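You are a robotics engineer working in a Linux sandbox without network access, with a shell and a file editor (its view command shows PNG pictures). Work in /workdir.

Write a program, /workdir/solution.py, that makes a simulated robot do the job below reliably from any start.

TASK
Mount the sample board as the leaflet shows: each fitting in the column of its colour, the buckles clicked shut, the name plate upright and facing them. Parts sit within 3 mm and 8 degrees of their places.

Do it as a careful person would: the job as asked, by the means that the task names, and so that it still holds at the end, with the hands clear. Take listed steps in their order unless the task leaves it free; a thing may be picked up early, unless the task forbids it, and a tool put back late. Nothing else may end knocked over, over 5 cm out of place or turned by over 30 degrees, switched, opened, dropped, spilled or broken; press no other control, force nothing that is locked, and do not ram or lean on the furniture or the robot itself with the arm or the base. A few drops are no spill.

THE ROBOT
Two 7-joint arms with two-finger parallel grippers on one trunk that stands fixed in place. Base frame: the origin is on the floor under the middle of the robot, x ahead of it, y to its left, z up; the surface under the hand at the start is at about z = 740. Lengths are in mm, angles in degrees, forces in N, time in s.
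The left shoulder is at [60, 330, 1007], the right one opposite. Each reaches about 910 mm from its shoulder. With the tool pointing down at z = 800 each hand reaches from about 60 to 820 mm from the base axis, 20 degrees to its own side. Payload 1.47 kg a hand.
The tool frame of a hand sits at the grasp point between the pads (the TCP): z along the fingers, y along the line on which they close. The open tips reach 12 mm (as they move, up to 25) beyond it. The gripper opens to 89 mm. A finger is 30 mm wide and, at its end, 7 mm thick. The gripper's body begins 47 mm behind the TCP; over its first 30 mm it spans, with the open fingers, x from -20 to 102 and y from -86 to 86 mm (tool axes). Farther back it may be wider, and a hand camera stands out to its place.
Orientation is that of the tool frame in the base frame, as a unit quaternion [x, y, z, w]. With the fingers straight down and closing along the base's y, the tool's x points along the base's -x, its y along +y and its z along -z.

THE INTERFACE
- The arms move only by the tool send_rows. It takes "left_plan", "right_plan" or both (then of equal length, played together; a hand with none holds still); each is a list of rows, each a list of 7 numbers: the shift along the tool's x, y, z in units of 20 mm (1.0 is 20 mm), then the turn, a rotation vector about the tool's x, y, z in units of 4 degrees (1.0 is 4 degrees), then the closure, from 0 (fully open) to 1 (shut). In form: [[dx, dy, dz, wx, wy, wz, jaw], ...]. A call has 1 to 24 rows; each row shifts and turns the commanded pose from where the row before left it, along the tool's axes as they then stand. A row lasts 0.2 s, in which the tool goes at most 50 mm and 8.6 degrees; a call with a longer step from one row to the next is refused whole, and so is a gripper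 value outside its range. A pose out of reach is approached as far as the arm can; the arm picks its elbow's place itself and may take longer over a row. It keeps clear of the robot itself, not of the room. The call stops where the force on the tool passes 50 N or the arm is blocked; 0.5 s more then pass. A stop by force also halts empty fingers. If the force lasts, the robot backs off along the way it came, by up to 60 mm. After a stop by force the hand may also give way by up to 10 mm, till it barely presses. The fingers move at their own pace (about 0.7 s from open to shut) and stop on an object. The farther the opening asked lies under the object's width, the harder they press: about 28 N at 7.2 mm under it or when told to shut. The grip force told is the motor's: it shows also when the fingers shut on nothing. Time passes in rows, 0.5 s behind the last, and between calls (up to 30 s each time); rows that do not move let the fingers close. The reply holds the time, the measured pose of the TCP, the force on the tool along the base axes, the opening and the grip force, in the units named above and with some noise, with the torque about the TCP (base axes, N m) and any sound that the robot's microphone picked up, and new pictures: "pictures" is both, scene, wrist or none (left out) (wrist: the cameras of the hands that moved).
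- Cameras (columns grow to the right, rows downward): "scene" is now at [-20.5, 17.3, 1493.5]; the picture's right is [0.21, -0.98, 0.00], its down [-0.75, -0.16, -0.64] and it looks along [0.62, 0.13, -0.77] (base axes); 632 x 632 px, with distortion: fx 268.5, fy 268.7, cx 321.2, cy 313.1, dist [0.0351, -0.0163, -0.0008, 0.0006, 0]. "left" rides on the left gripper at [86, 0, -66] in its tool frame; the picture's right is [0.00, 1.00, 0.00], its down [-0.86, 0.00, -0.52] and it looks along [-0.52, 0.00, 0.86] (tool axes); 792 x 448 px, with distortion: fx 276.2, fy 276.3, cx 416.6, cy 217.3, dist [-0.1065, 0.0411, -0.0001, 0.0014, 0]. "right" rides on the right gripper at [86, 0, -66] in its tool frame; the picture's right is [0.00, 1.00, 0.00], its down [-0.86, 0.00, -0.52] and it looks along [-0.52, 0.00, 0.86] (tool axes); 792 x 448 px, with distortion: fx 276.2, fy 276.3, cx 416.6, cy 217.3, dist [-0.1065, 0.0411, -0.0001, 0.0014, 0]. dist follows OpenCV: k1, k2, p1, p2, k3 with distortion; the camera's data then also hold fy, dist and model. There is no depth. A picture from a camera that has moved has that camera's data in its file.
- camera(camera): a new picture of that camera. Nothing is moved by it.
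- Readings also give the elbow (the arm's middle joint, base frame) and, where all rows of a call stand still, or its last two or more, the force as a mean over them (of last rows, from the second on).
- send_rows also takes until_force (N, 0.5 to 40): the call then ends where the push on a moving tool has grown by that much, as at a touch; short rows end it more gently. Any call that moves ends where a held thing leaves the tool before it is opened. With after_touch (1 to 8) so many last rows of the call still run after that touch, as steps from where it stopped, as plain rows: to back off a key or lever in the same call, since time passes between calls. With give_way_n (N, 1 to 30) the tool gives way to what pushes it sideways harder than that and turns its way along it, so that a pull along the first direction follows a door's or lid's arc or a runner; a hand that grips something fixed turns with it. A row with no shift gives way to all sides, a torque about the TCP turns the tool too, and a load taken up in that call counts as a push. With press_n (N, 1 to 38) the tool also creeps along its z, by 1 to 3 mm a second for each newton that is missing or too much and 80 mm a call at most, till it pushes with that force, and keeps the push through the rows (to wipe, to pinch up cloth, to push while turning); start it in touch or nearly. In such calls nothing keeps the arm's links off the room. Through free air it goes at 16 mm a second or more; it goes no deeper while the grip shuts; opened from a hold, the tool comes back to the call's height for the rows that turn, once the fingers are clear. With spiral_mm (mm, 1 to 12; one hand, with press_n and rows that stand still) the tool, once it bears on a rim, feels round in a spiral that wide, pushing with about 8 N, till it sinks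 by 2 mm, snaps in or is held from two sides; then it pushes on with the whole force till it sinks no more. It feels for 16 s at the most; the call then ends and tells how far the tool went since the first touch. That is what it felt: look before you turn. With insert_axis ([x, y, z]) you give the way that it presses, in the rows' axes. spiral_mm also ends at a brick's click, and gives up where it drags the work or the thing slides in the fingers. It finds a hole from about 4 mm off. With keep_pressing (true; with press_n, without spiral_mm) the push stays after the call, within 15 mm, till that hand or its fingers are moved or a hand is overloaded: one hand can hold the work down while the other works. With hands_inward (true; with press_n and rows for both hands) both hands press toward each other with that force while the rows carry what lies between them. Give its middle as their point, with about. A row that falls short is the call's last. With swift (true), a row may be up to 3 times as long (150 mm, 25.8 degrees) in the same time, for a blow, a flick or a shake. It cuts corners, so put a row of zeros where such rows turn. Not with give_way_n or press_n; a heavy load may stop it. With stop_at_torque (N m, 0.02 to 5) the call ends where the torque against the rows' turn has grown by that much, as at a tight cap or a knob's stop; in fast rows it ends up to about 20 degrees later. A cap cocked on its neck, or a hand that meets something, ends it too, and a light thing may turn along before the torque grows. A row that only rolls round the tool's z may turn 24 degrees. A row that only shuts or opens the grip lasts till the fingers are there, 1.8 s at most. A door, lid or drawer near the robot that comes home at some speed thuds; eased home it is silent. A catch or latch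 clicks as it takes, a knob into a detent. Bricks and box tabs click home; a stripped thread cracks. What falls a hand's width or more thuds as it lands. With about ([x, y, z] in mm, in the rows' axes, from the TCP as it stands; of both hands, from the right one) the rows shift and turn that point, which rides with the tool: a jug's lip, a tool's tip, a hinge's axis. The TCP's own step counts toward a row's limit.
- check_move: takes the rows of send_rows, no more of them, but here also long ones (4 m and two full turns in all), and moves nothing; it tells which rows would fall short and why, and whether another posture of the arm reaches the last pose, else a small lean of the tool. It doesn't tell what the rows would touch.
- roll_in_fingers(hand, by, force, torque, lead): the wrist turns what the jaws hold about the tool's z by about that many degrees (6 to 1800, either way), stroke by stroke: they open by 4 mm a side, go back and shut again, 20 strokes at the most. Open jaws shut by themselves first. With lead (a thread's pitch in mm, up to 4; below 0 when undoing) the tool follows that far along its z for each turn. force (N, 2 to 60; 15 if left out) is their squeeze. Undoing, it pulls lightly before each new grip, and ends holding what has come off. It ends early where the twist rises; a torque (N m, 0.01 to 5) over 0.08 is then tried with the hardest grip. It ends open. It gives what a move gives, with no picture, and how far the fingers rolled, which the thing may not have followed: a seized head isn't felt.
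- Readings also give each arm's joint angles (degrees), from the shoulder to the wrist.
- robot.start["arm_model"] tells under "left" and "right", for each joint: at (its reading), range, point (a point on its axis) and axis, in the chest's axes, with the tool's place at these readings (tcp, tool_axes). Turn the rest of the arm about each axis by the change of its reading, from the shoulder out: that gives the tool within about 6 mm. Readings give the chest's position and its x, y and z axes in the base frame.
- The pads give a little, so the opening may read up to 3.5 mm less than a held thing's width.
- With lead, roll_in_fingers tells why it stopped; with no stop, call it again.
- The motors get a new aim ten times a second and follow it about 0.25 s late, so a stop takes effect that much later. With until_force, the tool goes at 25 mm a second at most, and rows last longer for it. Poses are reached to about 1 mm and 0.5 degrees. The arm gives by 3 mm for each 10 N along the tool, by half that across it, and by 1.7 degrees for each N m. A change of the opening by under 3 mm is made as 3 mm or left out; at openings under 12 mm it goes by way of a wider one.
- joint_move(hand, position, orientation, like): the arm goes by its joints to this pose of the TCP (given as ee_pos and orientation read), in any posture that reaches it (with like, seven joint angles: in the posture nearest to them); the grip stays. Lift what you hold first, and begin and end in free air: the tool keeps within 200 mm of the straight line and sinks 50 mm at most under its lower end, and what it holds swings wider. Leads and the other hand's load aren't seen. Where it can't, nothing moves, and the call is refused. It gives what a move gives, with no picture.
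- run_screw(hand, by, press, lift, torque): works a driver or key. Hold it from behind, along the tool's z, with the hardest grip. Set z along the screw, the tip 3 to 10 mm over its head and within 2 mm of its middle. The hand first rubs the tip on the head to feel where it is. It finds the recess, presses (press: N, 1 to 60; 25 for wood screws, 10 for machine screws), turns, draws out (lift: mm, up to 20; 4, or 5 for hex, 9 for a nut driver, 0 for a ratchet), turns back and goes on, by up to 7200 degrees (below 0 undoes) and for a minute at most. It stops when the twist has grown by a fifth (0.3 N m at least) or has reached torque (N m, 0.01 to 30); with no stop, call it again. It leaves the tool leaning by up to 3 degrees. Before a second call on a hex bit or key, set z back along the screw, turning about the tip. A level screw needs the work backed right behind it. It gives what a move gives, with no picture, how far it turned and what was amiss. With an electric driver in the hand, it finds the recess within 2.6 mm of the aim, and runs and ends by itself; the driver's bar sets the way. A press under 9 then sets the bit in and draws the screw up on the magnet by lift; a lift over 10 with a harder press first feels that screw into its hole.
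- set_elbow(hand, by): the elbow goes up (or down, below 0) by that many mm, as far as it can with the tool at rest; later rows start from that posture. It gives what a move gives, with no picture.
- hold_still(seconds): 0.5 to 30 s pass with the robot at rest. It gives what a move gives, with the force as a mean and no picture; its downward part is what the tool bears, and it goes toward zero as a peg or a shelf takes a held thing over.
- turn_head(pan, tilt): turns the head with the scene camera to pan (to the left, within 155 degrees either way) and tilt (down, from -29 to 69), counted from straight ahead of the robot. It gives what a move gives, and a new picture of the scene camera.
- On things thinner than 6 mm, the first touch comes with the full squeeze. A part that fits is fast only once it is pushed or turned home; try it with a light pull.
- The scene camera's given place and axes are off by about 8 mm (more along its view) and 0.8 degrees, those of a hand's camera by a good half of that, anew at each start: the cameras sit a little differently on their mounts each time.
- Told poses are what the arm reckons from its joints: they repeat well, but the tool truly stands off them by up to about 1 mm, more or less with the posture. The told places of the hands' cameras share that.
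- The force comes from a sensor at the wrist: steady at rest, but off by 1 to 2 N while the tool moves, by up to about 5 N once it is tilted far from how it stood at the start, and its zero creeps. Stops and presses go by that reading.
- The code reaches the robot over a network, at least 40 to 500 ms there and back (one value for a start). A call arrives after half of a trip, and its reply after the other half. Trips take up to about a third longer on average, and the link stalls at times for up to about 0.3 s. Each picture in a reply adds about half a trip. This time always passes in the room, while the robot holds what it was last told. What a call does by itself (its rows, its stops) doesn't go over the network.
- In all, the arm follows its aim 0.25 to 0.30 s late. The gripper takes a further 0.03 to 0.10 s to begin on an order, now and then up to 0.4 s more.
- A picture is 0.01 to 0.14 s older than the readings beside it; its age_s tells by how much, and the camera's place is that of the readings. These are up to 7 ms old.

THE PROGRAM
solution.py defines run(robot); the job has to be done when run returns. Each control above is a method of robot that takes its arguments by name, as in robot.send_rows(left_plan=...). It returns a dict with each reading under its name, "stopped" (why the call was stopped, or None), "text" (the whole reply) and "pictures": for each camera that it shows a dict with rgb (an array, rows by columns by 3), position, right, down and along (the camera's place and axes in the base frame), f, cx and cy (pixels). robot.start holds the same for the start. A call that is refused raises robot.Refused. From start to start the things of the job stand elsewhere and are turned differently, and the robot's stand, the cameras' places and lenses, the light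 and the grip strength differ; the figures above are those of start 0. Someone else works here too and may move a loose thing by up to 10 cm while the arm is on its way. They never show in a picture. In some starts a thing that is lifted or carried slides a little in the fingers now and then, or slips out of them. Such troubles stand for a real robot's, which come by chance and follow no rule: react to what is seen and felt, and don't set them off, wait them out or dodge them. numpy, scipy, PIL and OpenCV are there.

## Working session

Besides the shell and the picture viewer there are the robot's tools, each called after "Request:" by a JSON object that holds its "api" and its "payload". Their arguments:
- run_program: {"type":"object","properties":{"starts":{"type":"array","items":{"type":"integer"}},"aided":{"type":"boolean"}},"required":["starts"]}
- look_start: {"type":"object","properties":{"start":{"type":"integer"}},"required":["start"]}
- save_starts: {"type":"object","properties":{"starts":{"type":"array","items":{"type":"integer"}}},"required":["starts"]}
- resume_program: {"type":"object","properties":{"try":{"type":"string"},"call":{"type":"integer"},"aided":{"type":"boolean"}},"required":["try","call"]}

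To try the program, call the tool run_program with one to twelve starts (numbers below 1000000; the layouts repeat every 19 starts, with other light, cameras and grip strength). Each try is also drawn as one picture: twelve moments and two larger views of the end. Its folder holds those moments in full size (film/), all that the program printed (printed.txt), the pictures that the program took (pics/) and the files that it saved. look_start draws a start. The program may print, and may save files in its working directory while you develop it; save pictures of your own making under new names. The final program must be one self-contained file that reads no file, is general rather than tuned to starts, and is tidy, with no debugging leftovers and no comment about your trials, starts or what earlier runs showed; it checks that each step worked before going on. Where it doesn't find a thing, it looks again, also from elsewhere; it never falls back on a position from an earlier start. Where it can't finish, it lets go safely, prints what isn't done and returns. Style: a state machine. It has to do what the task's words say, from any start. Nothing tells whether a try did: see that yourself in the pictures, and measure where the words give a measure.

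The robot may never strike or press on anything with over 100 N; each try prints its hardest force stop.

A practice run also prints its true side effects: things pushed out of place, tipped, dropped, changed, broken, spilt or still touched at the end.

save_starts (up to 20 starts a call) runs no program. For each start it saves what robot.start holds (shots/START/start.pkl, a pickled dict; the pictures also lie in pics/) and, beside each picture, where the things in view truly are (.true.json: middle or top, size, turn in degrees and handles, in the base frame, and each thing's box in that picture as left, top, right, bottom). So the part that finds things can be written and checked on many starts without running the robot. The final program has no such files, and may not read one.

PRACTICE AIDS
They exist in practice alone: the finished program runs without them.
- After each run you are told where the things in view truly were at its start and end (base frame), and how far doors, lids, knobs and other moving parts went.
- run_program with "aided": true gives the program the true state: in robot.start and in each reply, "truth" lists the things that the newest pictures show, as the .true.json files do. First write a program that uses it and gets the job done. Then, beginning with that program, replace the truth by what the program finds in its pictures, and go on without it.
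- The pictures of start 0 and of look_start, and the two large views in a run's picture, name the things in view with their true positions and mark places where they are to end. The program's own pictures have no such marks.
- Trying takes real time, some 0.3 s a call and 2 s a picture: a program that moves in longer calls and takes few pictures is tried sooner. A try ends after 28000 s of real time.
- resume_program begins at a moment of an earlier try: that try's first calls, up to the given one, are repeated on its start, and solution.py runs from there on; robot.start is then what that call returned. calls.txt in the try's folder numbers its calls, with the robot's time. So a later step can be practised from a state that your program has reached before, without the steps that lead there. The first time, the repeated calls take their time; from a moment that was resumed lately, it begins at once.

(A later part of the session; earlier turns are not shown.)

```bash
cd /workdir && cat src/e_world.py src/f_plan.py
```

```text
# ---------------------------------------------------------------- what is known of the table

LEAFLET_HALF_WIDTH, LEAFLET_HEIGHT, LEAFLET_LEAN = 215.0, 270.0, 0.52
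CELL = 5.0
CELLS = np.dstack(np.meshgrid(np.arange(100, 1150, CELL), np.arange(-950, 950, CELL), [TABLE_Z],
                              indexing='ij')).reshape(210, 380, 3)


class Grip:
    """A way to hold a part: the tool's pose in the part's frame."""

    def __init__(self, yaw, pitch, centre, width, tip_height, cost):
        turn = frame(yaw=yaw, pitch=pitch) @ DOWN
        low_side = np.sign(-turn[2, 0])
        tip = tip_depth(width - 1)
        over_centre = turn[:3, :3] @ (low_side * min(15, abs(pitch) / 2), 0, tip)
        lowest = turn[:3, :3] @ (low_side * 15, 0, tip)
        self.pose = shifted(turn, (centre[0] - over_centre[0], centre[1] - over_centre[1],
                                   tip_height - lowest[2]))
        self.width, self.pitch, self.cost = width, pitch, cost + abs(pitch) * 1.5


def grips_for(kind, shape):
    depth, width, _ = shape.high - shape.low
    along, across = (90, 270), (0, 180)
    every = range(0, 360, 15)
    ways = {'name plate': [(along, (0, y), depth, 14, abs(y) / 5) for y in (0, -20, 20)],
            'barrel lock': [((yaw,), (0, 0), 16, 10, 3 * abs(np.sin(np.radians(yaw)))) for yaw in every],
            'cord end': [(every, (0, 0), 15.7, 1.8, 0)],
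            'strap ring': [(across, (-4, 0), width, 1.5, 0), (along, (0, 0), depth, 1.5, 1)],
            'strap slider': [(across, (0, 0), width, 1.5, 1), (along, (0, 0), depth, 1.5, 0)],
            'buckle housing': [(across, (-3, 0), width, 2, 0), (along, (0, 0), depth, 2, 2)],
            'buckle prong': [(across, (-25.5, 0), width - 2, 2, 0)]}[kind]
    return [Grip(yaw, pitch, centre, size, tip, cost)
            for yaws, centre, size, tip, cost in ways for yaw in yaws
            for pitch in (0, -10, 10, -20, 20, -32, 32, -45, 45)]


def surface_points(outline, heights, spacing=4.0):
    """Points on and within the convex hull of an outline, at each of the heights."""
    hull = cv2.convexHull(np.float32(outline))
    corners = hull[:, 0].astype(float)
    points = [row[:2] for row in edge_samples(corners, 0, 1, 0, spacing)] + list(corners)
    (x0, y0), (x1, y1) = corners.min(0), corners.max(0)
    points += [(x, y) for x in np.arange(x0 + 3, x1, 6) for y in np.arange(y0 + 3, y1, 6)
               if cv2.pointPolygonTest(hull, (float(x), float(y)), False) > 0]
    return np.array([(*point, z) for point in points for z in heights])


class Part:
    def __init__(self, kind, colour):
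        self.kind, self.colour = kind, colour
        self.name = kind if colour == 'yellow' else f'{colour} {kind}'
        self.shape = SHAPES[kind](COLUMNS.get(colour, (0,))[0])
        self.place = place_on_board(kind, colour)
        self.grips = grips_for(kind, self.shape)
        self.cloud = surface_points(self.shape.points[:, :2], (self.shape.high[2], 1))
        self.turns = {'cord end': range(0, 360, 15), 'barrel lock': (0, 180),
                      'strap slider': (0, 180)}.get(kind, (0,))
        self.yaws = {'cord end': (0,), 'barrel lock': range(0, 180, 30), 'name plate': range(0, 180, 10),
                     'strap slider': range(0, 180, 12)}.get(kind, range(0, 360, 12))
        self.pose = self.last_seen = None
        self.trust = 0.0
        self.facing = 0.0
        self.mounted = False

    def locate(self, pose, trust):
        self.pose, self.trust, self.last_seen = pose, trust, pose[:3, 3]

    def lose(self):
        self.pose, self.trust, self.facing = None, 0.0, 0.0

    @property
    def middle(self):
        return apply(self.pose, self.shape.middle)


def resolution(view, point):
    """Pixels to the millimetre at a point."""
    return view.focal[0] / norm(np.asarray(point) - view.pose[:3, 3], axis=-1)


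def colour_share(view, part, pose):
    """How much of the part's top shows in its colour, or None if it is not all in view."""
    points = apply(pose, part.shape.points)
    box = box_around(view, points, 2)
    if not view.lookup(~view.hand_mask(3), points, False).all():
        return None
    top = paint(view, part.shape, pose, box, 1)[..., 0] > 0.5
    return crop(view.classes[part.colour], box)[top].mean() if top.any() else None


def read_plate(view, pose):
    """The plate's pose with its lettering at -x, and how plainly the view shows that."""
    sight = apply(inv(pose), view.pose[:3, 3]) - (0, 0, 16)
    side = np.sign(sight[0])
    y, z = np.meshgrid(np.arange(-44, 44.1, 0.5), np.arange(8, 24.1, 0.5))
    face = apply(pose, np.dstack([np.full_like(y, 5 * side), y, z]))
    pixels = view.project(face)
    area = abs(cv2.contourArea(np.float32([pixels[0, 0], pixels[0, -1], pixels[-1, -1], pixels[-1, 0]])))
    if area < 250 or not view.lookup(~view.hand_mask(3), face, False).all():
        return pose, 0.0
    light = cv2.remap(view.rgb[..., :2].sum(2), pixels.astype(np.float32), None, cv2.INTER_LINEAR)
    paper = (light[:3].mean(0) + light[-3:].mean(0)) / 2
    lettered = np.mean(1 - light[11:-11] / paper) > 0.1
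    return (pose @ frame(yaw=180) if lettered == (side > 0) else pose), area


def read_lock(view, part, pose):
    """The lock's pose with its cross hole along x, and how plainly the view shows that."""
    sight = view.pose[:3, 3] - apply(pose, (0, 0, 12))
    toward = np.degrees(np.arctan2(sight[1], sight[0]))
    upright = frame(*pose[:3, 3], toward)
    angles = np.arange(-66, 66.1, 1.5)
    a, z = np.meshgrid(np.radians(angles), (6.5, 7.5, 10.5, 12, 13.5, 16.5, 17.5))
    skin = apply(upright, np.dstack([8 * np.cos(a), 8 * np.sin(a), z]))
    slant = norm(sight[:2]) / norm(sight)
    plain = slant * resolution(view, pose[:3, 3])
    if slant < 0.35 or plain < 0.4:
        return pose, 0.0
    light = cv2.remap(view.rgb.max(2), view.project(skin).astype(np.float32), None, cv2.INTER_LINEAR)
    dark = gaussian_filter1d(1 - light[2:5].mean(0) / (light[[0, 1, 5, 6]].mean(0) + 1), 4)
    peak = np.argmax(dark)
    if dark[peak] < 0.15:
        return frame(*pose[:3, 3], toward + 90), 0.05 * plain
    weight = np.maximum(dark - dark[peak] / 2, 0) * (np.abs(angles - angles[peak]) < 35)
    aside = np.average(angles, weights=weight)
    return frame(*pose[:3, 3], toward + aside), plain * (1.0 if abs(aside) < 40 else 0.3)


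class World:
    """The board, the parts and whatever else stands on the table."""

    def __init__(self):
        self.board = None
        self.parts = [Part('name plate', 'yellow')]
        self.parts += [Part(kind, colour) for kind in list(SHAPES)[1:] for colour in COLUMNS]
        self.held = None
        self.mat = np.zeros(CELLS.shape[:2], bool)
        self.seen = np.zeros(CELLS.shape[:2], bool)
        self.sharp = np.zeros(CELLS.shape[:2], bool)
        self.leaflet = None
        self.tall = self.clutter = np.zeros((0, 3))
        self.board_points = np.vstack(
            [surface_points(outline, (height,)) for outline, _, height in holder_outlines()]
            + [np.array(edge_samples(rectangle(*np.outer(BOARD_HALF, (-1, 1)).ravel()), 0, 1, 0, 4))[:, :3]])

    def on_board(self, point, margin=0.0):
        return np.all(np.abs(apply(inv(self.board), point)[..., :2]) < BOARD_HALF + margin, -1)

    def level(self, point):
        return TABLE_Z + BOARD_THICKNESS * self.on_board(point)

    def target(self, part):
        return self.board @ part.place

    def cover_of_parts(self, view, parts, grow):
        return view.cover([apply(p.pose, p.shape.points) for p in parts if p.pose is not None], grow)

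    def markings(self, view):
        """The mask of all on the board that is not its plain field."""
        def body(outline, z0, z1):
            return apply(self.board, [(x, y, z) for x, y in outline for z in (z0, z1)])

        bodies = [body(outline, 0, height) for outline, _, height in holder_outlines()]
        bodies += [body(label_outline(colour), 0, 0) for colour in COLUMNS]
        inner, outer = (rectangle(*np.outer(half, (-1, 1)).ravel()) for half in (FIELD_HALF, BOARD_HALF))
        for i in range(4):
            for t in np.arange(0, 1, 0.1):
                ends = [line[i - 1] + u * (line[i] - line[i - 1]) for line in (inner, outer) for u in (t, t + 0.1)]
                bodies.append(np.vstack([body(ends, 0, 0), body(ends[2:], -BOARD_THICKNESS, 0)
                                         if self.faces_camera(view, outer[i - 1], outer[i]) else body(ends, 0, 0)]))
        return view.cover(bodies, 3) | self.cover_of_parts(view, [p for p in self.parts if p.mounted], 4)

    def faces_camera(self, view, a, b):
        eye = apply(inv(self.board), view.pose[:3, 3])[:2]
        return (eye - a) @ np.array([b[1] - a[1], a[0] - b[0]]) > 0

    def map_table(self, view):
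        free = ~view.hand_mask(8)
        shown = view.lookup(free, CELLS, False) & (resolution(view, CELLS) > 0.3)
        shown &= (CELLS - view.pose[:3, 3]) @ view.pose[:3, 2] > 0.5 * norm(CELLS - view.pose[:3, 3], axis=-1)
        mat = cv2.morphologyEx(view.classes['mat'].astype(np.uint8), cv2.MORPH_OPEN, np.ones((3, 3), np.uint8))
        self.mat |= shown & (view.lookup(mat, CELLS) > 0)
        self.seen |= shown
        self.sharp |= shown & (resolution(view, CELLS) > 0.75)

    def table_top(self):
        """The mask of the table's cells."""
        _, labels, stats, _ = cv2.connectedComponentsWithStats(
            cv2.morphologyEx(self.mat.astype(np.uint8), cv2.MORPH_OPEN, np.ones((5, 5), np.uint8)))
        top = np.zeros(self.mat.shape, np.uint8)
        if len(stats) > 1:
            biggest = (labels == 1 + np.argmax(stats[1:, 4])).astype(np.uint8)
            cv2.fillConvexPoly(top, cv2.convexHull(cv2.findNonZero(biggest)), 1)
        return top > 0

    def find_leaflet(self):
        """Finds the leaflet's lower edge: a straight end of the mat, with mat on both sides."""
        state = np.where(self.mat, -1.0, 1.0) * self.seen * ~self.on_board(CELLS, 3)
        half = int(LEAFLET_HALF_WIDTH / CELL)
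        kernel = np.zeros((9, 2 * half + 13), np.float32)
        kernel[:4, 6:-6], kernel[5:, 6:-6] = -1, 1
        kernel[5:, :5] = kernel[5:, -5:] = -4
        best = (0.0, None)
        for yaw in np.arange(-40, 40.1, 1.0):
            x, y = np.meshgrid(np.arange(100, 450, CELL), np.arange(-600, 600, CELL), indexing='ij')
            axes = self.board @ frame(yaw=yaw)
            spots = apply(axes, np.dstack([x, y, 0 * x]))
            cells = ((spots[..., 1::-1] - CELLS[0, 0, 1::-1]) / CELL).astype(np.float32)
            fit = cv2.filter2D(cv2.remap(state.astype(np.float32), cells, None, cv2.INTER_LINEAR), -1,
                               kernel / np.abs(kernel).sum(), borderType=cv2.BORDER_CONSTANT)
            index = np.unravel_index(np.argmax(fit), fit.shape)
            if fit[index] > best[0]:
                best = (fit[index], frame(*spots[index][:2], TABLE_Z, heading(axes)))
        if best[0] > 0.5:
            self.leaflet = best[1]
            y, z = np.meshgrid(np.linspace(-1, 1, 55) * LEAFLET_HALF_WIDTH, np.arange(0, LEAFLET_HEIGHT + 1, 9))
            front = np.c_[z.ravel() * LEAFLET_LEAN, y.ravel(), z.ravel()]
            ends = front[np.abs(front[:, 1]) == LEAFLET_HALF_WIDTH]
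            back = ends * (-1, 1, 1) + (2 * LEAFLET_HEIGHT * LEAFLET_LEAN, 0, 0)
            self.tall = apply(self.leaflet, np.vstack([front, back]))
        return best[0]

    def find_clutter(self):
        """Marks what else stands on the table, and the walls that may stand around it."""
        top = self.table_top()
        odd = ~grown(~top, 2) & self.seen & ~self.mat & ~self.on_board(CELLS, 15)
        for part in self.parts:
            if part.pose is not None:
                odd &= norm(CELLS[..., :2] - part.middle[:2], axis=-1) > norm(part.shape.high[:2]) + 10
        if self.leaflet is not None:
            local = apply(inv(self.leaflet), CELLS)
            odd &= (local[..., 0] < -10) | (np.abs(local[..., 1]) > LEAFLET_HALF_WIDTH + 60)
        odd = cv2.morphologyEx(odd.astype(np.uint8), cv2.MORPH_OPEN, np.ones((7, 7), np.uint8)) > 0
        fence = grown(top, 9) & ~grown(top, 8) & (CELLS[..., 0] > CELLS[top][:, 0].min() + 20)
        self.clutter = np.vstack([CELLS[odd][::3] + (0, 0, 100)]
                                 + [CELLS[fence][::3] + (0, 0, z) for z in (100, 200, 300)])

    def obstacles(self, without):
        """Points on the board and on the parts, but for one."""
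        return np.vstack([apply(self.board, self.board_points)]
                         + [apply(p.pose, p.cloud) for p in self.parts
                            if p.pose is not None and p is not without])

    def refine(self, view, part, pose, rounds=4):
        """Fits a part that lies about at pose; returns the pose and the fit's score."""
        backdrop = [(HOLDERS, self.board)] if self.on_board(pose[:3, 3], 30) else []
        freedoms = ON_A_LEVEL[:2] if part.kind in ('cord end', 'barrel lock') else ON_A_LEVEL
        return fit_shape(view, part.shape, pose, freedoms, backdrop, rounds)

    def record(self, view, part, pose, trust):
        """Notes where a part lies, and which way it faces as far as that shows."""
        if part.pose is None or norm(part.pose[:3, 3] - pose[:3, 3]) > 4 or (
                part.kind == 'name plate' and abs(wrap(2 * (heading(pose) - heading(part.pose)))) > 10):
            part.facing = 0.0
        if part.kind in ('name plate', 'barrel lock'):
            turned, plain = read_plate(view, pose) if part.kind == 'name plate' else read_lock(view, part, pose)
            if plain >= part.facing:
                pose, part.facing = turned, plain
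            elif part.kind == 'barrel lock':
                pose = frame(*pose[:3, 3], heading(part.pose))
            elif abs(wrap(heading(pose) - heading(part.pose))) > 90:
                pose = pose @ frame(yaw=180)
        part.locate(pose, trust)

    def track(self, view, part):
        """Looks for a part where it was; true if it is there."""
        pose, score = self.refine(view, part, part.pose, 6)
        share = colour_share(view, part, pose)
        if score < 0.85 or (share or 0) < 0.5 or norm(difference(pose, part.pose)[:3]) > 6:
            return False
        self.record(view, part, pose, resolution(view, pose[:3, 3]))
        return True

    def observe(self, view, sure=None):
        """Brings the loose parts' poses up to date from a view, but for the one that is sure."""
        loose = [p for p in self.parts if not p.mounted and p is not self.held and p is not sure]
        for part in loose:
            if part.pose is not None and resolution(view, part.middle) > 0.6:
                share = colour_share(view, part, part.pose)
                if share is not None and share < 0.1 and not self.hidden(view, part):
                    part.lose()
        ignore = self.markings(view) | self.cover_of_parts(view, [sure] if sure else [], 3)
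        for blob in find_blobs(view, ignore):
            spot = view.at_height(blob.centre, TABLE_Z + 12)[0]
            parts = [p for p in loose if p.colour == blob.colour]
            if parts and resolution(view, spot) > 0.55:
                self.explain(blob, parts, spot)

    def hidden(self, view, part):
        """Whether the leaflet or the plate may stand between the camera and a part."""
        bodies = [self.tall] if len(self.tall) else []
        bodies += [apply(p.pose, p.shape.points) for p in self.parts[:1] if p.pose is not None and p is not part]
        return view.lookup(view.cover(bodies, 2), [part.middle], False)[0]

    def explain(self, blob, parts, spot):
        view = blob.view
        sharpness = resolution(view, spot)
        here = [p for p in parts if p.pose is not None
                and norm(view.project(p.middle) - blob.centre) < 10 * sharpness]
        for part in here:
            if part.trust > 0.9 * sharpness and blob.match(part.shape, part.pose, 2)[0] > 0.93:
                return self.record(view, part, part.pose, part.trust)
        trials = identify(blob, [(p.shape, np.eye(4), p.yaws) for p in parts], self.level(spot))
        scores = []
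        for i in np.argsort([-score for score, _ in trials])[:2]:
            score, pose = trials[i]
            if score > 0.7 and score > max(trial[0] for trial in trials) - 0.06:
                pose, _ = self.refine(view, parts[i], pose, 3)
                scores.append((blob.match(parts[i].shape, pose, 1)[0], parts[i], pose))
        scores.sort(key=lambda entry: -entry[0])
        if not scores or scores[0][0] < 0.88:
            return None
        score, part, pose = scores[0]
        lead = score - scores[1][0] if len(scores) > 1 else 0.06
        trust = sharpness * np.clip(lead / 0.03, 0.3, 1) * np.clip((score - 0.86) / 0.08, 0.3, 1)
        if trust > max([p.trust for p in here if p is not part] + [0.8 * part.trust]):
            for other in here:
                if other is not part:
                    other.lose()
            self.record(view, part, pose, trust)
        return None


def clearance(tool, opening, points):
    """The least distance from the gripper to those points that are higher than its tips."""
    points = points[norm(points[:, :2] - tool[:2, 3], axis=1) < 330]
    tips = apply(tool, [(x, 0, tip_depth(opening)) for x in (-15, 15)])[:, 2].min()
    local = apply(inv(tool), points[points[:, 2] > tips - 0.5])
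    local = local[(np.abs(local[:, 0] - 25) < 120) & (np.abs(local[:, 1]) < 120)]
    if not len(local):
        return 30.0
    boxes = np.array(finger_boxes(opening) + BODY_BOXES)[:, None]
    gaps = np.maximum(np.maximum(boxes[..., ::2] - local, local - boxes[..., 1::2]), 0)
    return min(30.0, np.sqrt((gaps ** 2).sum(-1).min()))


# ---------------------------------------------------------------- planning

SLIDE_IN = 31.0


class Move:
    """One pick and one putting down of a part."""

    def __init__(self, hand, grip, opening, goal, mounts, cost):
        self.hand, self.grip, self.opening = hand, grip, opening
        self.goal, self.mounts, self.cost = goal, mounts, cost


class Planner:
    def __init__(self, world, hands):
        self.world, self.hands = world, hands

    def room(self, tool, opening, points):
        """The clearance at a tool pose and what its tightness costs."""
        gap = min(clearance(tool, opening, points), clearance(tool, opening, self.world.tall) - 5)
        cost = 0.8 * max(0, 7 - gap) + 0.3 * max(0, 20 - clearance(tool, opening, self.world.tall))
        return gap, cost + 3 * max(0, 8 - clearance(tool, opening, self.world.clutter))

    def pick(self, hand, part, pose, grip, points):
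        """The opening to come down with and the cost, or None if this grip can't be had."""
        tool = pose @ grip.pose
        if not (hand.reaches(tool) and hand.reaches(raised(tool, 25))):
            return None
        options = []
        for play in (6.0, 4.0, 2.5):
            opening = grip.width + 2 * play + 2 * (part.kind == 'buckle prong')
            gap, cost = self.room(tool, opening, points)
            if gap >= 1.0:
                options.append((cost + 0.5 * (6 - play), opening))
            if gap >= 7:
                break
        return min(options, default=None)

    def put(self, hand, part, goal, grip, points, mounts):
        """The cost of putting a part down at goal, or None if it can't be done."""
        tool = goal @ grip.pose
        tools = [tool]
        if mounts and part.kind == 'buckle prong':
            tools.append(goal @ frame(-SLIDE_IN) @ grip.pose)
        if not all(hand.reaches(t) and hand.reaches(raised(t, 25)) for t in tools):
            return None
        gap, cost = self.room(tool, grip.width + 7, points)
        away = 1 + tool[:3, 0] @ self.world.board[:3, 0]
        return cost + away * mounts if gap >= 1.0 else None

    def mounting(self, part, pose, points, shunned, limit=np.inf):
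        """The cheapest move from pose straight to the part's place."""
        best = None
        goals = [self.world.target(part) @ frame(yaw=turn) for turn in part.turns]
        puts = {}
        for grip in sorted(part.grips, key=lambda g: g.cost):
            for hand in self.hands:
                base = grip.cost + shunned.get((hand, grip), 0)
                if base >= limit or (grip.pitch and part.kind == 'buckle prong'):
                    continue
                tool = pose @ grip.pose
                if not hand.reaches(tool):
                    continue
                ways = []
                for goal in goals:
                    key = (hand, grip.width, tuple(np.round((goal @ grip.pose)[:3].ravel(), 2) + 0.0))
                    if key not in puts:
                        puts[key] = self.put(hand, part, goal, grip, points, True)
                    if puts[key] is not None:
                        swing = abs(hand.winding(goal @ grip.pose) - hand.winding(tool))
                        ways.append((base + puts[key] + swing / 200, goal))
                cost, goal = min(ways, key=lambda way: way[0], default=(np.inf, None))
                cost += 0.5 * hand.parked + abs(hand.winding(tool) - hand.winding(hand.aim)) / 400
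                picked = self.pick(hand, part, pose, grip, points) if cost < limit else None
                if picked and cost + picked[0] < limit:
                    limit = cost + picked[0]
                    best = Move(hand, grip, picked[1], goal, True, limit)
        return best

    def free_spots(self, part, points):
        """Poses at which a part can be left for a while, with room for the fingers round it."""
        world = self.world
        local = apply(inv(world.board), CELLS)
        field = (np.abs(local[..., 0] + 50) < 60) & (np.abs(local[..., 1]) < FIELD_HALF[1] - 4)
        mat = world.mat & ~grown(~world.table_top(), 3) & ~world.on_board(CELLS, 12)
        taken = np.zeros(field.shape, bool)
        standing = np.vstack([points[points[:, 2] > world.level(points) + 3], world.tall, world.clutter])
        cells = np.rint((standing[:, :2] - CELLS[0, 0, :2]) / CELL).astype(int)
        cells = cells[np.all((cells >= 0) & (cells < taken.shape), 1)]
        taken[cells[:, 0], cells[:, 1]] = True
        free = (field & ~grown(taken, 1)) | (mat & ~grown(taken, 3))
        spots = []
        for yaw in (0, 90, 180, 270):
            turn = frame(yaw=heading(world.board) + yaw)
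            reach = np.ceil(np.abs(apply(turn, part.shape.points)[:, :2]).max(0) / CELL).astype(int)
            fits = cv2.erode(free.astype(np.uint8), np.ones(2 * reach + 1, np.uint8)) > 0
            for cell in CELLS[::3, ::3][fits[::3, ::3]]:
                spots.append(shifted(turn, (cell[0], cell[1], world.level(cell))))
        return spots

    def relay(self, part, points, shunned, limit):
        """The cheapest move to a spot from which the part can be mounted."""
        picks = []
        for grip in sorted(part.grips, key=lambda g: g.cost):
            for hand in self.hands:
                base = grip.cost + shunned.get((hand, grip), 0) + 8
                if base < min([limit] + [entry[0] + 4 for entry in picks]):
                    picked = self.pick(hand, part, part.pose, grip, points)
                    if picked:
                        picks.append((base + picked[0], hand, grip, picked[1]))
        picks.sort(key=lambda entry: entry[0])
        if not picks or picks[0][0] >= limit:
            return None
        target = self.world.target(part)
        upright = frame(*target[:2, 3], TABLE_Z + 45) @ DOWN
        mounter = max(self.hands, key=lambda hand: hand.spare_reach(upright))

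        def detour(spot):
            over = frame(*spot[:2, 3], TABLE_Z + 45) @ DOWN
            short = sum(max(0, 40 - hand.spare_reach(over)) for hand in (picks[0][1], mounter))
            return (norm(spot[:2, 3] - part.pose[:2, 3]) + norm(spot[:2, 3] - target[:2, 3]) + 10 * short
                    + abs(wrap(heading(spot) - heading(target))) / 3)

        best = None
        for spot in sorted(self.free_spots(part, points), key=detour)[:120:3]:
            for cost, hand, grip, opening in picks[:12]:
                put = self.put(hand, part, spot, grip, points, False) if cost < limit else None
                if put is not None and cost + put < limit:
                    onward = self.mounting(part, spot, points, {}, limit - cost - put)
                    if onward:
                        limit = cost + put + onward.cost
                        best = Move(hand, grip, opening, spot, False, limit)
                    break
            if best and best.cost < picks[0][0] + 4:
                break
        return best

    def plan(self, part, shunned):
        points = self.world.obstacles(part)
        direct = self.mounting(part, part.pose, points, shunned)
        return self.relay(part, points, shunned, direct.cost if direct else np.inf) or direct

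    def route(self, hand, goal):
        """Waypoints from the hand's pose to one above the table, round whatever is tall."""
        start = hand.aim
        way = [raised(start, np.clip(CARRY_Z - start[2, 3], 0, 25))]
        way.append(hand.within_reach(raised(start, max(0, CARRY_Z - start[2, 3]))))
        over = hand.within_reach(raised(goal, max(0, CARRY_Z - goal[2, 3])))
        tall = np.vstack([self.world.tall, self.world.clutter])
        opening = JAW_SPAN * (1 - hand.jaw) if self.world.held is None else hand.opening
        wanted = min(20, *(clearance(pose, opening, tall) - 1 for pose in (way[-1], over)))
        options = []
        for back in (0, 60, 130, 220):
            limit = max(way[-1][0, 3], over[0, 3]) - back
            via = [shifted(pose, (min(0, max(limit, 330) - pose[0, 3]), 0, 0)) for pose in (way[-1], over)]
            via = [pose for pose in via if back and 0 < hand.winding(pose) < 345]
            gap = min(clearance(pose, opening, tall) for pose in hand.through(way[-1], via + [over]))
            options.append((gap, via))
            if gap >= wanted:
                break
        return way + max(options, key=lambda option: option[0])[1] + [over, goal]

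    def viewpoint(self, hand, point, height, windings):
        """A tool pose at about this height with the point well in the camera's view."""
        tall = np.vstack([self.world.tall, self.world.clutter])
        for back in range(0, 200, 30):
            for winding in windings:
                spot = np.array([point[0] - back, point[1], height])
                outward = (spot - hand.shoulder) * (1, 1, 0)
                spot += outward / norm(outward) * max(0, 240 - norm(outward))
                spot = hand.within_reach(frame(*spot) @ DOWN)[:3, 3]
                pose = hand.downward(spot, winding)
                if hand.reaches(pose) and clearance(pose, JAW_SPAN, tall) >= 25:
                    return pose
        return None
```

```bash
cd /workdir && cat src/g_job.py src/z_debug.py build.py dev/lg.py dev/t1.py
```

```text
# ---------------------------------------------------------------- the job

class Job:
    """The state machine. Each state is a method that returns the next one."""

    def __init__(self, robot):
        self.robot = robot
        readings = dict(robot.start)
        self.hands = [Hand(robot, name, readings) for name in ('left', 'right')]
        self.world = World()
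        self.planner = Planner(self.world, self.hands)
        self.part = self.move = self.held = None
        self.attempts = {part: 0 for part in self.world.parts}
        self.shunned = {}
        self.final_checks = 0

    def run(self):
        state = self.clear_arms
        while state:
            state = state()

    # -- shared steps

    def travel(self, hand, goal):
        for other in self.hands:
            if other is not hand:
                self.park(other)
        return hand.go(*self.planner.route(hand, goal))

    def park(self, hand):
        if not hand.parked:
            hand.go(*self.planner.route(hand, hand.resting_pose()))
            if hand.twisted:
                hand.tidy_posture(hand.resting_pose())
            hand.parked = True

    def nearest_hand(self, point):
        return min(self.hands, key=lambda hand: norm((hand.shoulder - point)[:2]) + 60 * hand.parked)

    def look_at(self, hand, point, height, windings):
        """A view of a point from above, or None if the hand can't get one."""
        pose = self.planner.viewpoint(hand, point, height, windings)
        hand.jaw = 0.0
        return hand.look() if pose is not None and self.travel(hand, pose) else None

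    def board_in(self, view, held=None):
        """The board's pose as this view has it, or None if it doesn't show where it should."""
        hidden = view.hand_mask(6) | self.world.cover_of_parts(view, self.world.parts, 4)
        if held is not None:
            hidden |= view.cover([apply(held, self.part.shape.points)], 6)
        board, share = fit_board(view, self.world.board, hidden, (6, 4, 2.5, 1.5), (1.0, 0.15))
        return board if share > 0.4 else None

    # -- setting up

    def clear_arms(self):
        self.first_views = [hand.view_of(self.robot.start['pictures'][hand.name]) for hand in self.hands]
        for hand in self.hands:
            rest = hand.resting_pose()
            way = rest[:3, 3] - hand.aim[:3, 3]
            count = int(norm(way) / 40) + 1
            turn = wrap(split_turn(rest)[0] - split_turn(hand.aim)[0])
            hand.follow([shifted(hand.aim, way * (i + 1) / count * (1, 0.5, 1)) for i in range(count)])
            hand.tidy_posture(rest)
            hand.parked = True
        return self.find_board

    def find_board(self):
        top = TABLE_Z + BOARD_THICKNESS
        views = self.first_views + [View(self.robot.start['pictures']['scene'])]
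        for pan in (0, 25, -25, None):
            found = [spot_board(view, top, (520, 0), 330, range(-45, 46, 5)) for view in views]
            board, score = max(found, key=lambda entry: entry[1])
            if score > 0.55:
                self.world.board = board
                return self.calibrate
            if pan is not None:
                views = [View(self.robot.turn_head(pan=pan, tilt=55)['pictures']['scene'])]
        return self.finish

    def touch_board(self, hand):
        """Feels the height of the board's plain field with the finger tips."""
        spot = apply(self.world.board, (-72, 48 * hand.side, 0))
        hand.jaw = 1 - 22 / JAW_SPAN
        self.travel(hand, hand.downward((*spot[:2], CARRY_Z), 30))
        if hand.feel((0, 0, -110), 4, 5):
            hand.go(raised(hand.aim, 5))
            if hand.feel((0, 0, -10), 3, 1):
                change = spot[2] + tip_depth(hand.opening) - hand.tool[2, 3]
                hand.lift += change
                hand.aim = raised(hand.aim, change)

    def calibrate(self):
        """Finds each camera's true mount from views of the board all round."""
        world, boards, views = self.world, [], []
        for hand in self.hands:
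            self.touch_board(hand)
            own, sightings = [], []
            for winding, x, y, height in ((15, -30, 40, 900), (95, -40, -40, 930), (175, -20, 0, 880),
                                          (255, -40, 50, 930), (335, 10, -40, 890)):
                view = self.look_at(hand, apply(world.board, (x, y, 0)), height, [winding])
                if view is None:
                    continue
                yaw = heading(world.board)
                rough, _ = spot_board(view, world.board[2, 3], world.board[:2, 3], 40, yaw + np.arange(-4, 5, 2), 0.7)
                board, share = fit_board(view, rough, view.hand_mask(25), (14, 10, 7, 4, 2.5, 1.5), (15, 1.0))
                own.append(view)
                if share > 0.5:
                    sightings.append((view.told, inv(view.pose) @ board))
            if len(sightings) < 3:
                return self.finish
            hand.mount, world.board, _ = solve_mount(sightings, world.board)
            boards.append(world.board)
            first = self.first_views[self.hands.index(hand)]
            first.told = raised(first.told, hand.lift)
            for view in own + [first]:
                view.pose = view.told @ hand.mount
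                world.map_table(view)
                views.append(view)
            world.find_leaflet()
        world.board = nudged(boards[0], difference(boards[1], boards[0]) / 2)
        for view in views:
            world.observe(view)
        return self.survey

    def unseen_points(self, focus):
        """The middles of those patches of the table that no view has shown sharply, nearest first."""
        world = self.world
        wanted = world.table_top() & ~world.sharp
        wanted &= np.min([norm(CELLS - hand.shoulder * (1, 1, 0) - (0, 0, TABLE_Z), axis=-1)
                          for hand in self.hands], 0) < 860
        if world.leaflet is not None:
            local = apply(inv(world.leaflet), CELLS)
            wanted &= (local[..., 0] < 0) | (np.abs(local[..., 1]) > LEAFLET_HALF_WIDTH + 20)
        share = cv2.blur(wanted.astype(np.float32), (21, 21))
        points = CELLS[::8, ::8][share[::8, ::8] > 0.45]
        return points[np.argsort(norm(points - focus, axis=1))]

    def sweep(self, focus, windings, done):
        """Looks over the table, outward from focus, till done() or all of it has been seen."""
        for _ in range(30):
            points = self.unseen_points(focus)
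            if done() or not len(points):
                break
            view = self.look_at(self.nearest_hand(points[0]), points[0], 950, windings)
            self.world.sharp |= norm(CELLS - points[0], axis=-1) < 90
            if view is not None:
                self.world.map_table(view)
                self.world.observe(view)

    def survey(self):
        for hand in self.hands[::-1]:
            self.sweep(np.array([500, 900 * hand.side, TABLE_Z]), (15, 335, 60),
                       lambda: not np.any(hand.side * self.unseen_points(np.zeros(3))[:, 1] > 0))
        self.world.find_leaflet()
        self.world.find_clutter()
        return self.choose

    # -- one part

    def choose(self):
        """Takes up the leaflet's next part."""
        todo = [part for part in self.world.parts if not part.mounted and self.attempts[part] < 12]
        if not todo:
            return self.finish
        if todo[0] is not self.part:
            self.shunned = {}
            for part in self.world.parts:
                part.trust *= 0.8
        self.part = todo[0]
        self.attempts[self.part] += 1
        return self.search if self.part.pose is None else self.approach

    def search(self):
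        part, world = self.part, self.world
        focus = world.board[:3, 3] if part.last_seen is None else part.last_seen
        world.sharp[:] = False
        turn = self.attempts[part] * 100 % 300
        self.sweep(focus, (15 + turn, 15), lambda: part.pose is not None)
        return self.choose

    def approach(self):
        """Comes over the part and looks at it once more."""
        part, world = self.part, self.world
        for _ in range(4):
            move = self.move = self.planner.plan(part, self.shunned)
            if move is None:
                self.attempts[part] += 3
                part.lose()
                return self.choose
            hand = move.hand
            tool = part.pose @ move.grip.pose
            hover = hand.within_reach(raised(tool, CARRY_Z - tool[2, 3]))
            hand.jaw = 1 - max(move.opening, 60) / JAW_SPAN
            if not self.travel(hand, hover):
                return self.shun()
            view = hand.look()
            there = world.track(view, part)
            if not there:
                part.lose()
            world.observe(view, part if there else None)
            if part.pose is None:
                return self.choose
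            miss = difference(part.pose @ move.grip.pose, tool)
            picked = self.planner.pick(hand, part, part.pose, move.grip, world.obstacles(part))
            if picked and norm(miss[:3]) < 8 and abs(miss[5]) < 12:
                move.opening = picked[1]
                return self.grasp
        return self.choose

    def shun(self):
        key = (self.move.hand, self.move.grip)
        self.shunned[key] = self.shunned.get(key, 0) + 6
        return self.choose

    def holding(self):
        return -4.5 < self.move.hand.opening - self.move.grip.width < 2

    def grasp(self):
        part, move, hand = self.part, self.move, self.move.hand
        tool = part.pose @ move.grip.pose
        hand.jaw = 1 - move.opening / JAW_SPAN
        tips = tool[2, 3] - move.grip.pose[2, 3] + part.shape.high[2]
        above = raised(tool, max(25, part.shape.high[2] - move.grip.pose[2, 3] + 38))
        if not hand.go(hand.within_reach(above)):
            return self.shun()
        hand.align(hand.within_reach(above), 0.6, 0.8)
        if hand.feel(tool[:3, 3] - hand.tool[:3, 3], 5, 3):
            hand.go(hand.within_reach(above))
            return self.shun()
        hand.set_opening(0)
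        view = hand.look()
        pose, score = self.world.refine(view, part, part.pose, 5)
        note('grasped', difference(pose, part.pose), score, hand.opening, move.grip.width, inv(hand.tool) @ pose)
        if not self.holding() or score < 0.7:
            hand.set_opening(move.opening)
            hand.go(hand.within_reach(above))
            return self.shun()
        self.held = inv(hand.tool) @ pose
        self.world.held = part
        part.pose = None
        return self.carry

    def dropped(self):
        hand = self.move.hand
        print(f'The {self.part.name} slipped out of the fingers.')
        self.world.held = None
        self.part.lose()
        self.part.last_seen = hand.tool[:3, 3]
        return self.choose

    def carry(self):
        part, move, hand = self.part, self.move, self.move.hand
        goal = move.goal
        if move.mounts and part.kind == 'buckle prong':
            goal = goal @ frame(-SLIDE_IN)
        height = HOLDER_HEIGHT[part.kind] + 6 if move.mounts else 6
        tool = raised(goal, height) @ inv(self.held)
        self.travel(hand, hand.within_reach(raised(tool, 20)))
        if self.holding():
            hand.feel(tool[:3, 3] - hand.tool[:3, 3], 5, 4)
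        if not self.holding():
            return self.dropped()
        if not move.mounts:
            return self.set_down
        return self.slide_in if part.kind == 'buckle prong' else self.seat

    def sight(self):
        """Measures the board and the part in the fingers from one view."""
        part, hand = self.part, self.move.hand
        view = hand.look()
        expected = hand.tool @ self.held
        board = self.board_in(view, expected)
        note('board', None if board is None else difference(board, self.world.board))
        board = self.world.board if board is None else board
        backdrop = [(HOLDERS, board)] + [(p.shape, p.pose) for p in self.world.parts
                                         if p.mounted and norm(p.middle - expected[:3, 3]) < 90]
        freedoms = ON_A_LEVEL[:2] if part.kind == 'cord end' else ON_A_LEVEL
        pose, score = fit_shape(view, part.shape, expected, freedoms, backdrop)
        note('in hand', to_twist(inv(self.held) @ inv(hand.tool) @ pose), score, hand.opening)
        self.held = inv(hand.tool) @ pose
        return view, board

    def let_go(self, pose):
        hand = self.move.hand
        hand.set_opening(self.move.grip.width + 7 + 2 * (self.part.kind == 'buckle prong'))
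        self.world.held = None
        self.part.locate(pose, 1.0)
        hand.go(raised(hand.aim, 25))

    def set_down(self):
        hand = self.move.hand
        bottom = (hand.tool @ self.held)[2, 3]
        hand.feel((0, 0, self.move.goal[2, 3] - bottom - 2), 3, 1.2)
        self.let_go(frame(*(hand.tool @ self.held)[:2, 3], self.move.goal[2, 3], heading(hand.tool @ self.held)))
        return self.choose

    def seat(self):
        part, hand = self.part, self.move.hand
        for attempt in range(3):
            _, board = self.sight()
            goal = board @ inv(self.world.board) @ self.move.goal
            tool = goal @ inv(self.held)
            ok = hand.align(raised(tool, HOLDER_HEIGHT[part.kind] + 3), 0.25, 0.25 if part.kind == 'name plate' else 0.6)
            note('aligned', ok, difference(hand.tool, tool))
            hand.feel((0, 0, tool[2, 3] - hand.tool[2, 3] - 2), 4, 1.2)
            note('seated', difference(hand.tool, tool), hand.force, hand.readings[hand.name + '_moment'])
            if not self.holding():
                return self.dropped()
            if hand.tool[2, 3] - tool[2, 3] < 1.5:
                self.let_go(self.move.goal)
                return self.verify
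            hand.go(raised(tool, HOLDER_HEIGHT[part.kind] + 6))
        return self.finish

    def slide_in(self):
        part, hand = self.part, self.move.hand
        view, board = self.sight()
        housing = next(p for p in self.world.parts if p.kind == 'buckle housing' and p.colour == part.colour)
        shift = board @ inv(self.world.board)
        seen, score = fit_shape(view, housing.shape, shift @ housing.pose, ON_A_LEVEL, [(HOLDERS, board)])
        note('housing', to_twist(inv(board @ housing.place) @ seen), score)
        goal = seen @ inv(housing.place) @ part.place
        tool = goal @ frame(-SLIDE_IN) @ inv(self.held)
        hand.align(raised(tool, 3), 0.3, 0.5)
        hand.feel((0, 0, -5), 3, 1.0)
        note('down', difference(hand.tool, tool), hand.force)
        hand.heard = ''
        hand.feel(goal[:3, 0] * (SLIDE_IN + 6), 25, 1.6)
        note('pushed', difference(hand.tool, goal @ inv(self.held)), hand.force, hand.heard[:1500])
        hand.heard = ''
        hand.feel(goal[:3, 0] * -5, 5, 0.7)
        note('pulled', difference(hand.tool, goal @ inv(self.held)), hand.force, hand.heard[:300])
        self.let_go(self.move.goal)
        return self.verify

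    def verify(self):
        part, hand, world = self.part, self.move.hand, self.world
        hand.go(hand.within_reach(raised(hand.aim, 20)))
        view = hand.look()
        board = self.board_in(view)
        board = world.board if board is None else board
        pose, score = fit_shape(view, part.shape, board @ inv(world.board) @ part.pose, ON_A_LEVEL, [(HOLDERS, board)])
        note('verify', to_twist(inv(board @ inv(world.board) @ part.pose) @ pose), score)
        part.pose = world.board @ inv(board) @ pose
        part.mounted = True
        return self.choose

    def finish(self):
        for hand in self.hands:
            self.park(hand)
        missing = [part.name for part in self.world.parts if not part.mounted]
        print('Not mounted: ' + ', '.join(missing) if missing else 'The board is mounted.')


def run(robot):
    Job(robot).run()


import pickle, time, traceback
np.set_printoptions(precision=2, suppress=True, linewidth=220)
LOG = {'views': [], 'notes': []}
def note(*a):
    print('   ', *[np.round(to_twist(x), 2) if isinstance(x, np.ndarray) and x.shape == (4, 4) else round(float(x), 3) if isinstance(x, (float, np.floating)) else x for x in a])
class Spy:
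    def __init__(s, r): s.r = r; s.start = r.start; s.Refused = r.Refused; s.n = 0; s.truth = None
    def __getattr__(s, k):
        def call(**kw):
            s.n += 1; rep = getattr(s.r, k)(**kw)
            if rep.get('truth'): s.truth = rep['truth']
            st = rep.get('stopped')
            if st and 'as much as was asked' not in st: print('    STOP', s.n, k, st[:260])
            if 'fell short' in rep.get('text', '') or 'out of reach' in rep.get('text', ''): print('    SHORT', s.n, rep['text'][:300])
            snd = [l for l in rep.get('text', '').split('\n') if 'sound' in l or 'heard' in l]
            if snd: print('    SOUND', s.n, snd)
            return rep
        return call
_look = Hand.look
def _dlook(self):
    v = _look(self); J = JOB
    LOG['views'].append(dict(call=self.robot.n, hand=self.name, state=J.state_name, told=v.told, mount=self.mount, tool=v.tool, opening=v.opening, board=J.world.board,
        part=J.part.name if J.part else None, held=J.held if J.world.held else None, truth=self.robot.truth,
        parts={p.name: (p.pose, p.mounted) for p in J.world.parts}))
    return v
Hand.look = _dlook
def run(robot):
    global JOB
    robot = Spy(robot); J = JOB = Job(robot); state = J.clear_arms
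    try:
        while state:
            J.state_name = state.__name__; t0 = time.process_time(); n0 = robot.n
            nxt = state(); R = J.hands[0].readings
            h = J.move.hand if J.move else J.hands[0]
            if J.state_name != 'choose':
                print(f"[{n0}-{robot.n}] t={R['time_s']:.0f} cpu={time.process_time()-t0:.1f} {J.state_name} {J.part.name if J.part else ''} {h.name} J={np.round(R[h.name+'_joint angles']).astype(int).tolist()}")
            if J.state_name == 'approach' and J.move:
                m = J.move; note('plan', 'mounts' if m.mounts else f'RELAY {m.goal[:3,3]}', 'cost', m.cost, 'gripyaw', round(split_turn(m.grip.pose)[0]), 'pitch', m.grip.pitch, 'open', m.opening, 'facing', J.part.facing, None if J.part.pose is None else J.part.pose)
            if J.state_name == 'survey':
                note('board', J.world.board, 'leaflet', J.world.leaflet, 'clutter', len(J.world.clutter))
                for hd in J.hands: note(hd.name, hd.mount, hd.lift)
                for p in J.world.parts: note(p.name, None if p.pose is None else np.r_[p.pose[:3, 3], heading(p.pose)], p.trust, p.facing)
                LOG['maps'] = (J.world.mat.copy(), J.world.seen.copy(), J.world.clutter, J.world.tall)
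            if STOP_AT and STOP_AT(J): break
            state = nxt
    except Exception:
        traceback.print_exc(); print(traceback.format_exc())
    pickle.dump(LOG, open('log.pkl', 'wb'))
STOP_AT = None
import sys,glob
fs=sorted(glob.glob('/workdir/src/[a-y]_*.py'))
s=''.join(open(f).read() for f in fs)
if 'final' not in sys.argv:
    s+=open('/workdir/src/z_debug.py').read()+''.join(a+'\n' for a in sys.argv[1:])
else:
    s=''.join(l for l in s.splitlines(True) if not l.lstrip().startswith('note('))
open('/workdir/solution.py','w').write(s); compile(s,'solution.py','exec'); print(len(s.splitlines()),'lines')
import sys,glob,json,pickle,time
exec(''.join(open(f).read() for f in sorted(glob.glob('/workdir/src/[a-g]_*.py'))))
np.set_printoptions(precision=2,suppress=True,linewidth=200)
def note(*a): print(*a)
def rundir(n): return glob.glob(f'/workdir/runs/{int(n):03d}_*')[0]
def loadlog(n):
    L=pickle.load(open(rundir(n)+'/log.pkl','rb'))
    fs=[f[:-4] for f in glob.glob(rundir(n)+'/pics/*.png') if '/000_' not in f and 'scene' not in f]
    fs.sort(key=lambda f:int(f.split('/')[-1].split('_')[0]))
    for e,f in zip(L['views'],fs[max(0,len(fs)-len(L['views'])):]): e['file']=f
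    return L
def getview(n,e):
    b=e['file']
    p=json.load(open(b+'.json')); p['rgb']=cv2.imread(b+'.png')[...,::-1]
    v=View(p,e['mount'],e['tool'],e['opening']); v.told=e['told']; v.pose=v.told@e['mount']; return v
W0=World(); PART={p.name:p for p in W0.parts}
def overlay(v,things,c,half=60,z=3,label=''):
    c=np.clip(np.array(c).astype(int),half,v.size-half); box=np.r_[c-half,c+half]
    big=cv2.resize(crop(v.rgb,box),None,fx=z,fy=z,interpolation=cv2.INTER_CUBIC)
    v2=View.__new__(View); v2.__dict__.update(v.__dict__); v2.focal=v.focal*z; v2.centre=(v.centre+.5)*z-.5
    for (S,P),col in zip(things,[(0,255,255),(255,0,0),(0,255,0),(255,255,0)]):
        s=paint(v2,S,P,box*z,1)[...,:3]@np.float32([1,.6,.3]); e=cv2.Laplacian(s,cv2.CV_32F)<-0.2
        big[e]=big[e]*0.45+np.array(col)*0.55
    big=np.ascontiguousarray(np.clip(big,0,255).astype(np.uint8)); cv2.putText(big,label,(2,12),0,0.45,(255,255,0),1)
    return big
def sheet(tiles,cols=4,out='v/a.png'):
    tiles=list(tiles)
    while len(tiles)%cols: tiles.append(tiles[0]*0)
    cv2.imwrite('/workdir/'+out,np.vstack([np.hstack(tiles[i:i+cols]) for i in range(0,len(tiles),cols)])[...,::-1])
exec(open('/workdir/dev/lg.py').read())
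L=loadlog(6); tiles=[]
for e in L['views'][-8:]:
    v=getview(6,e); p=PART[e['part']]
    P=e['parts'][e['part']][0] if e['state']!='seat' else e['tool']@e['held']
    tiles.append(overlay(v,[(p.shape,P),(HOLDERS,e['board'])],v.project(apply(P,p.shape.middle)),65,3,f"{e['call']} {e['state']}"))
sheet(tiles[:16])
```

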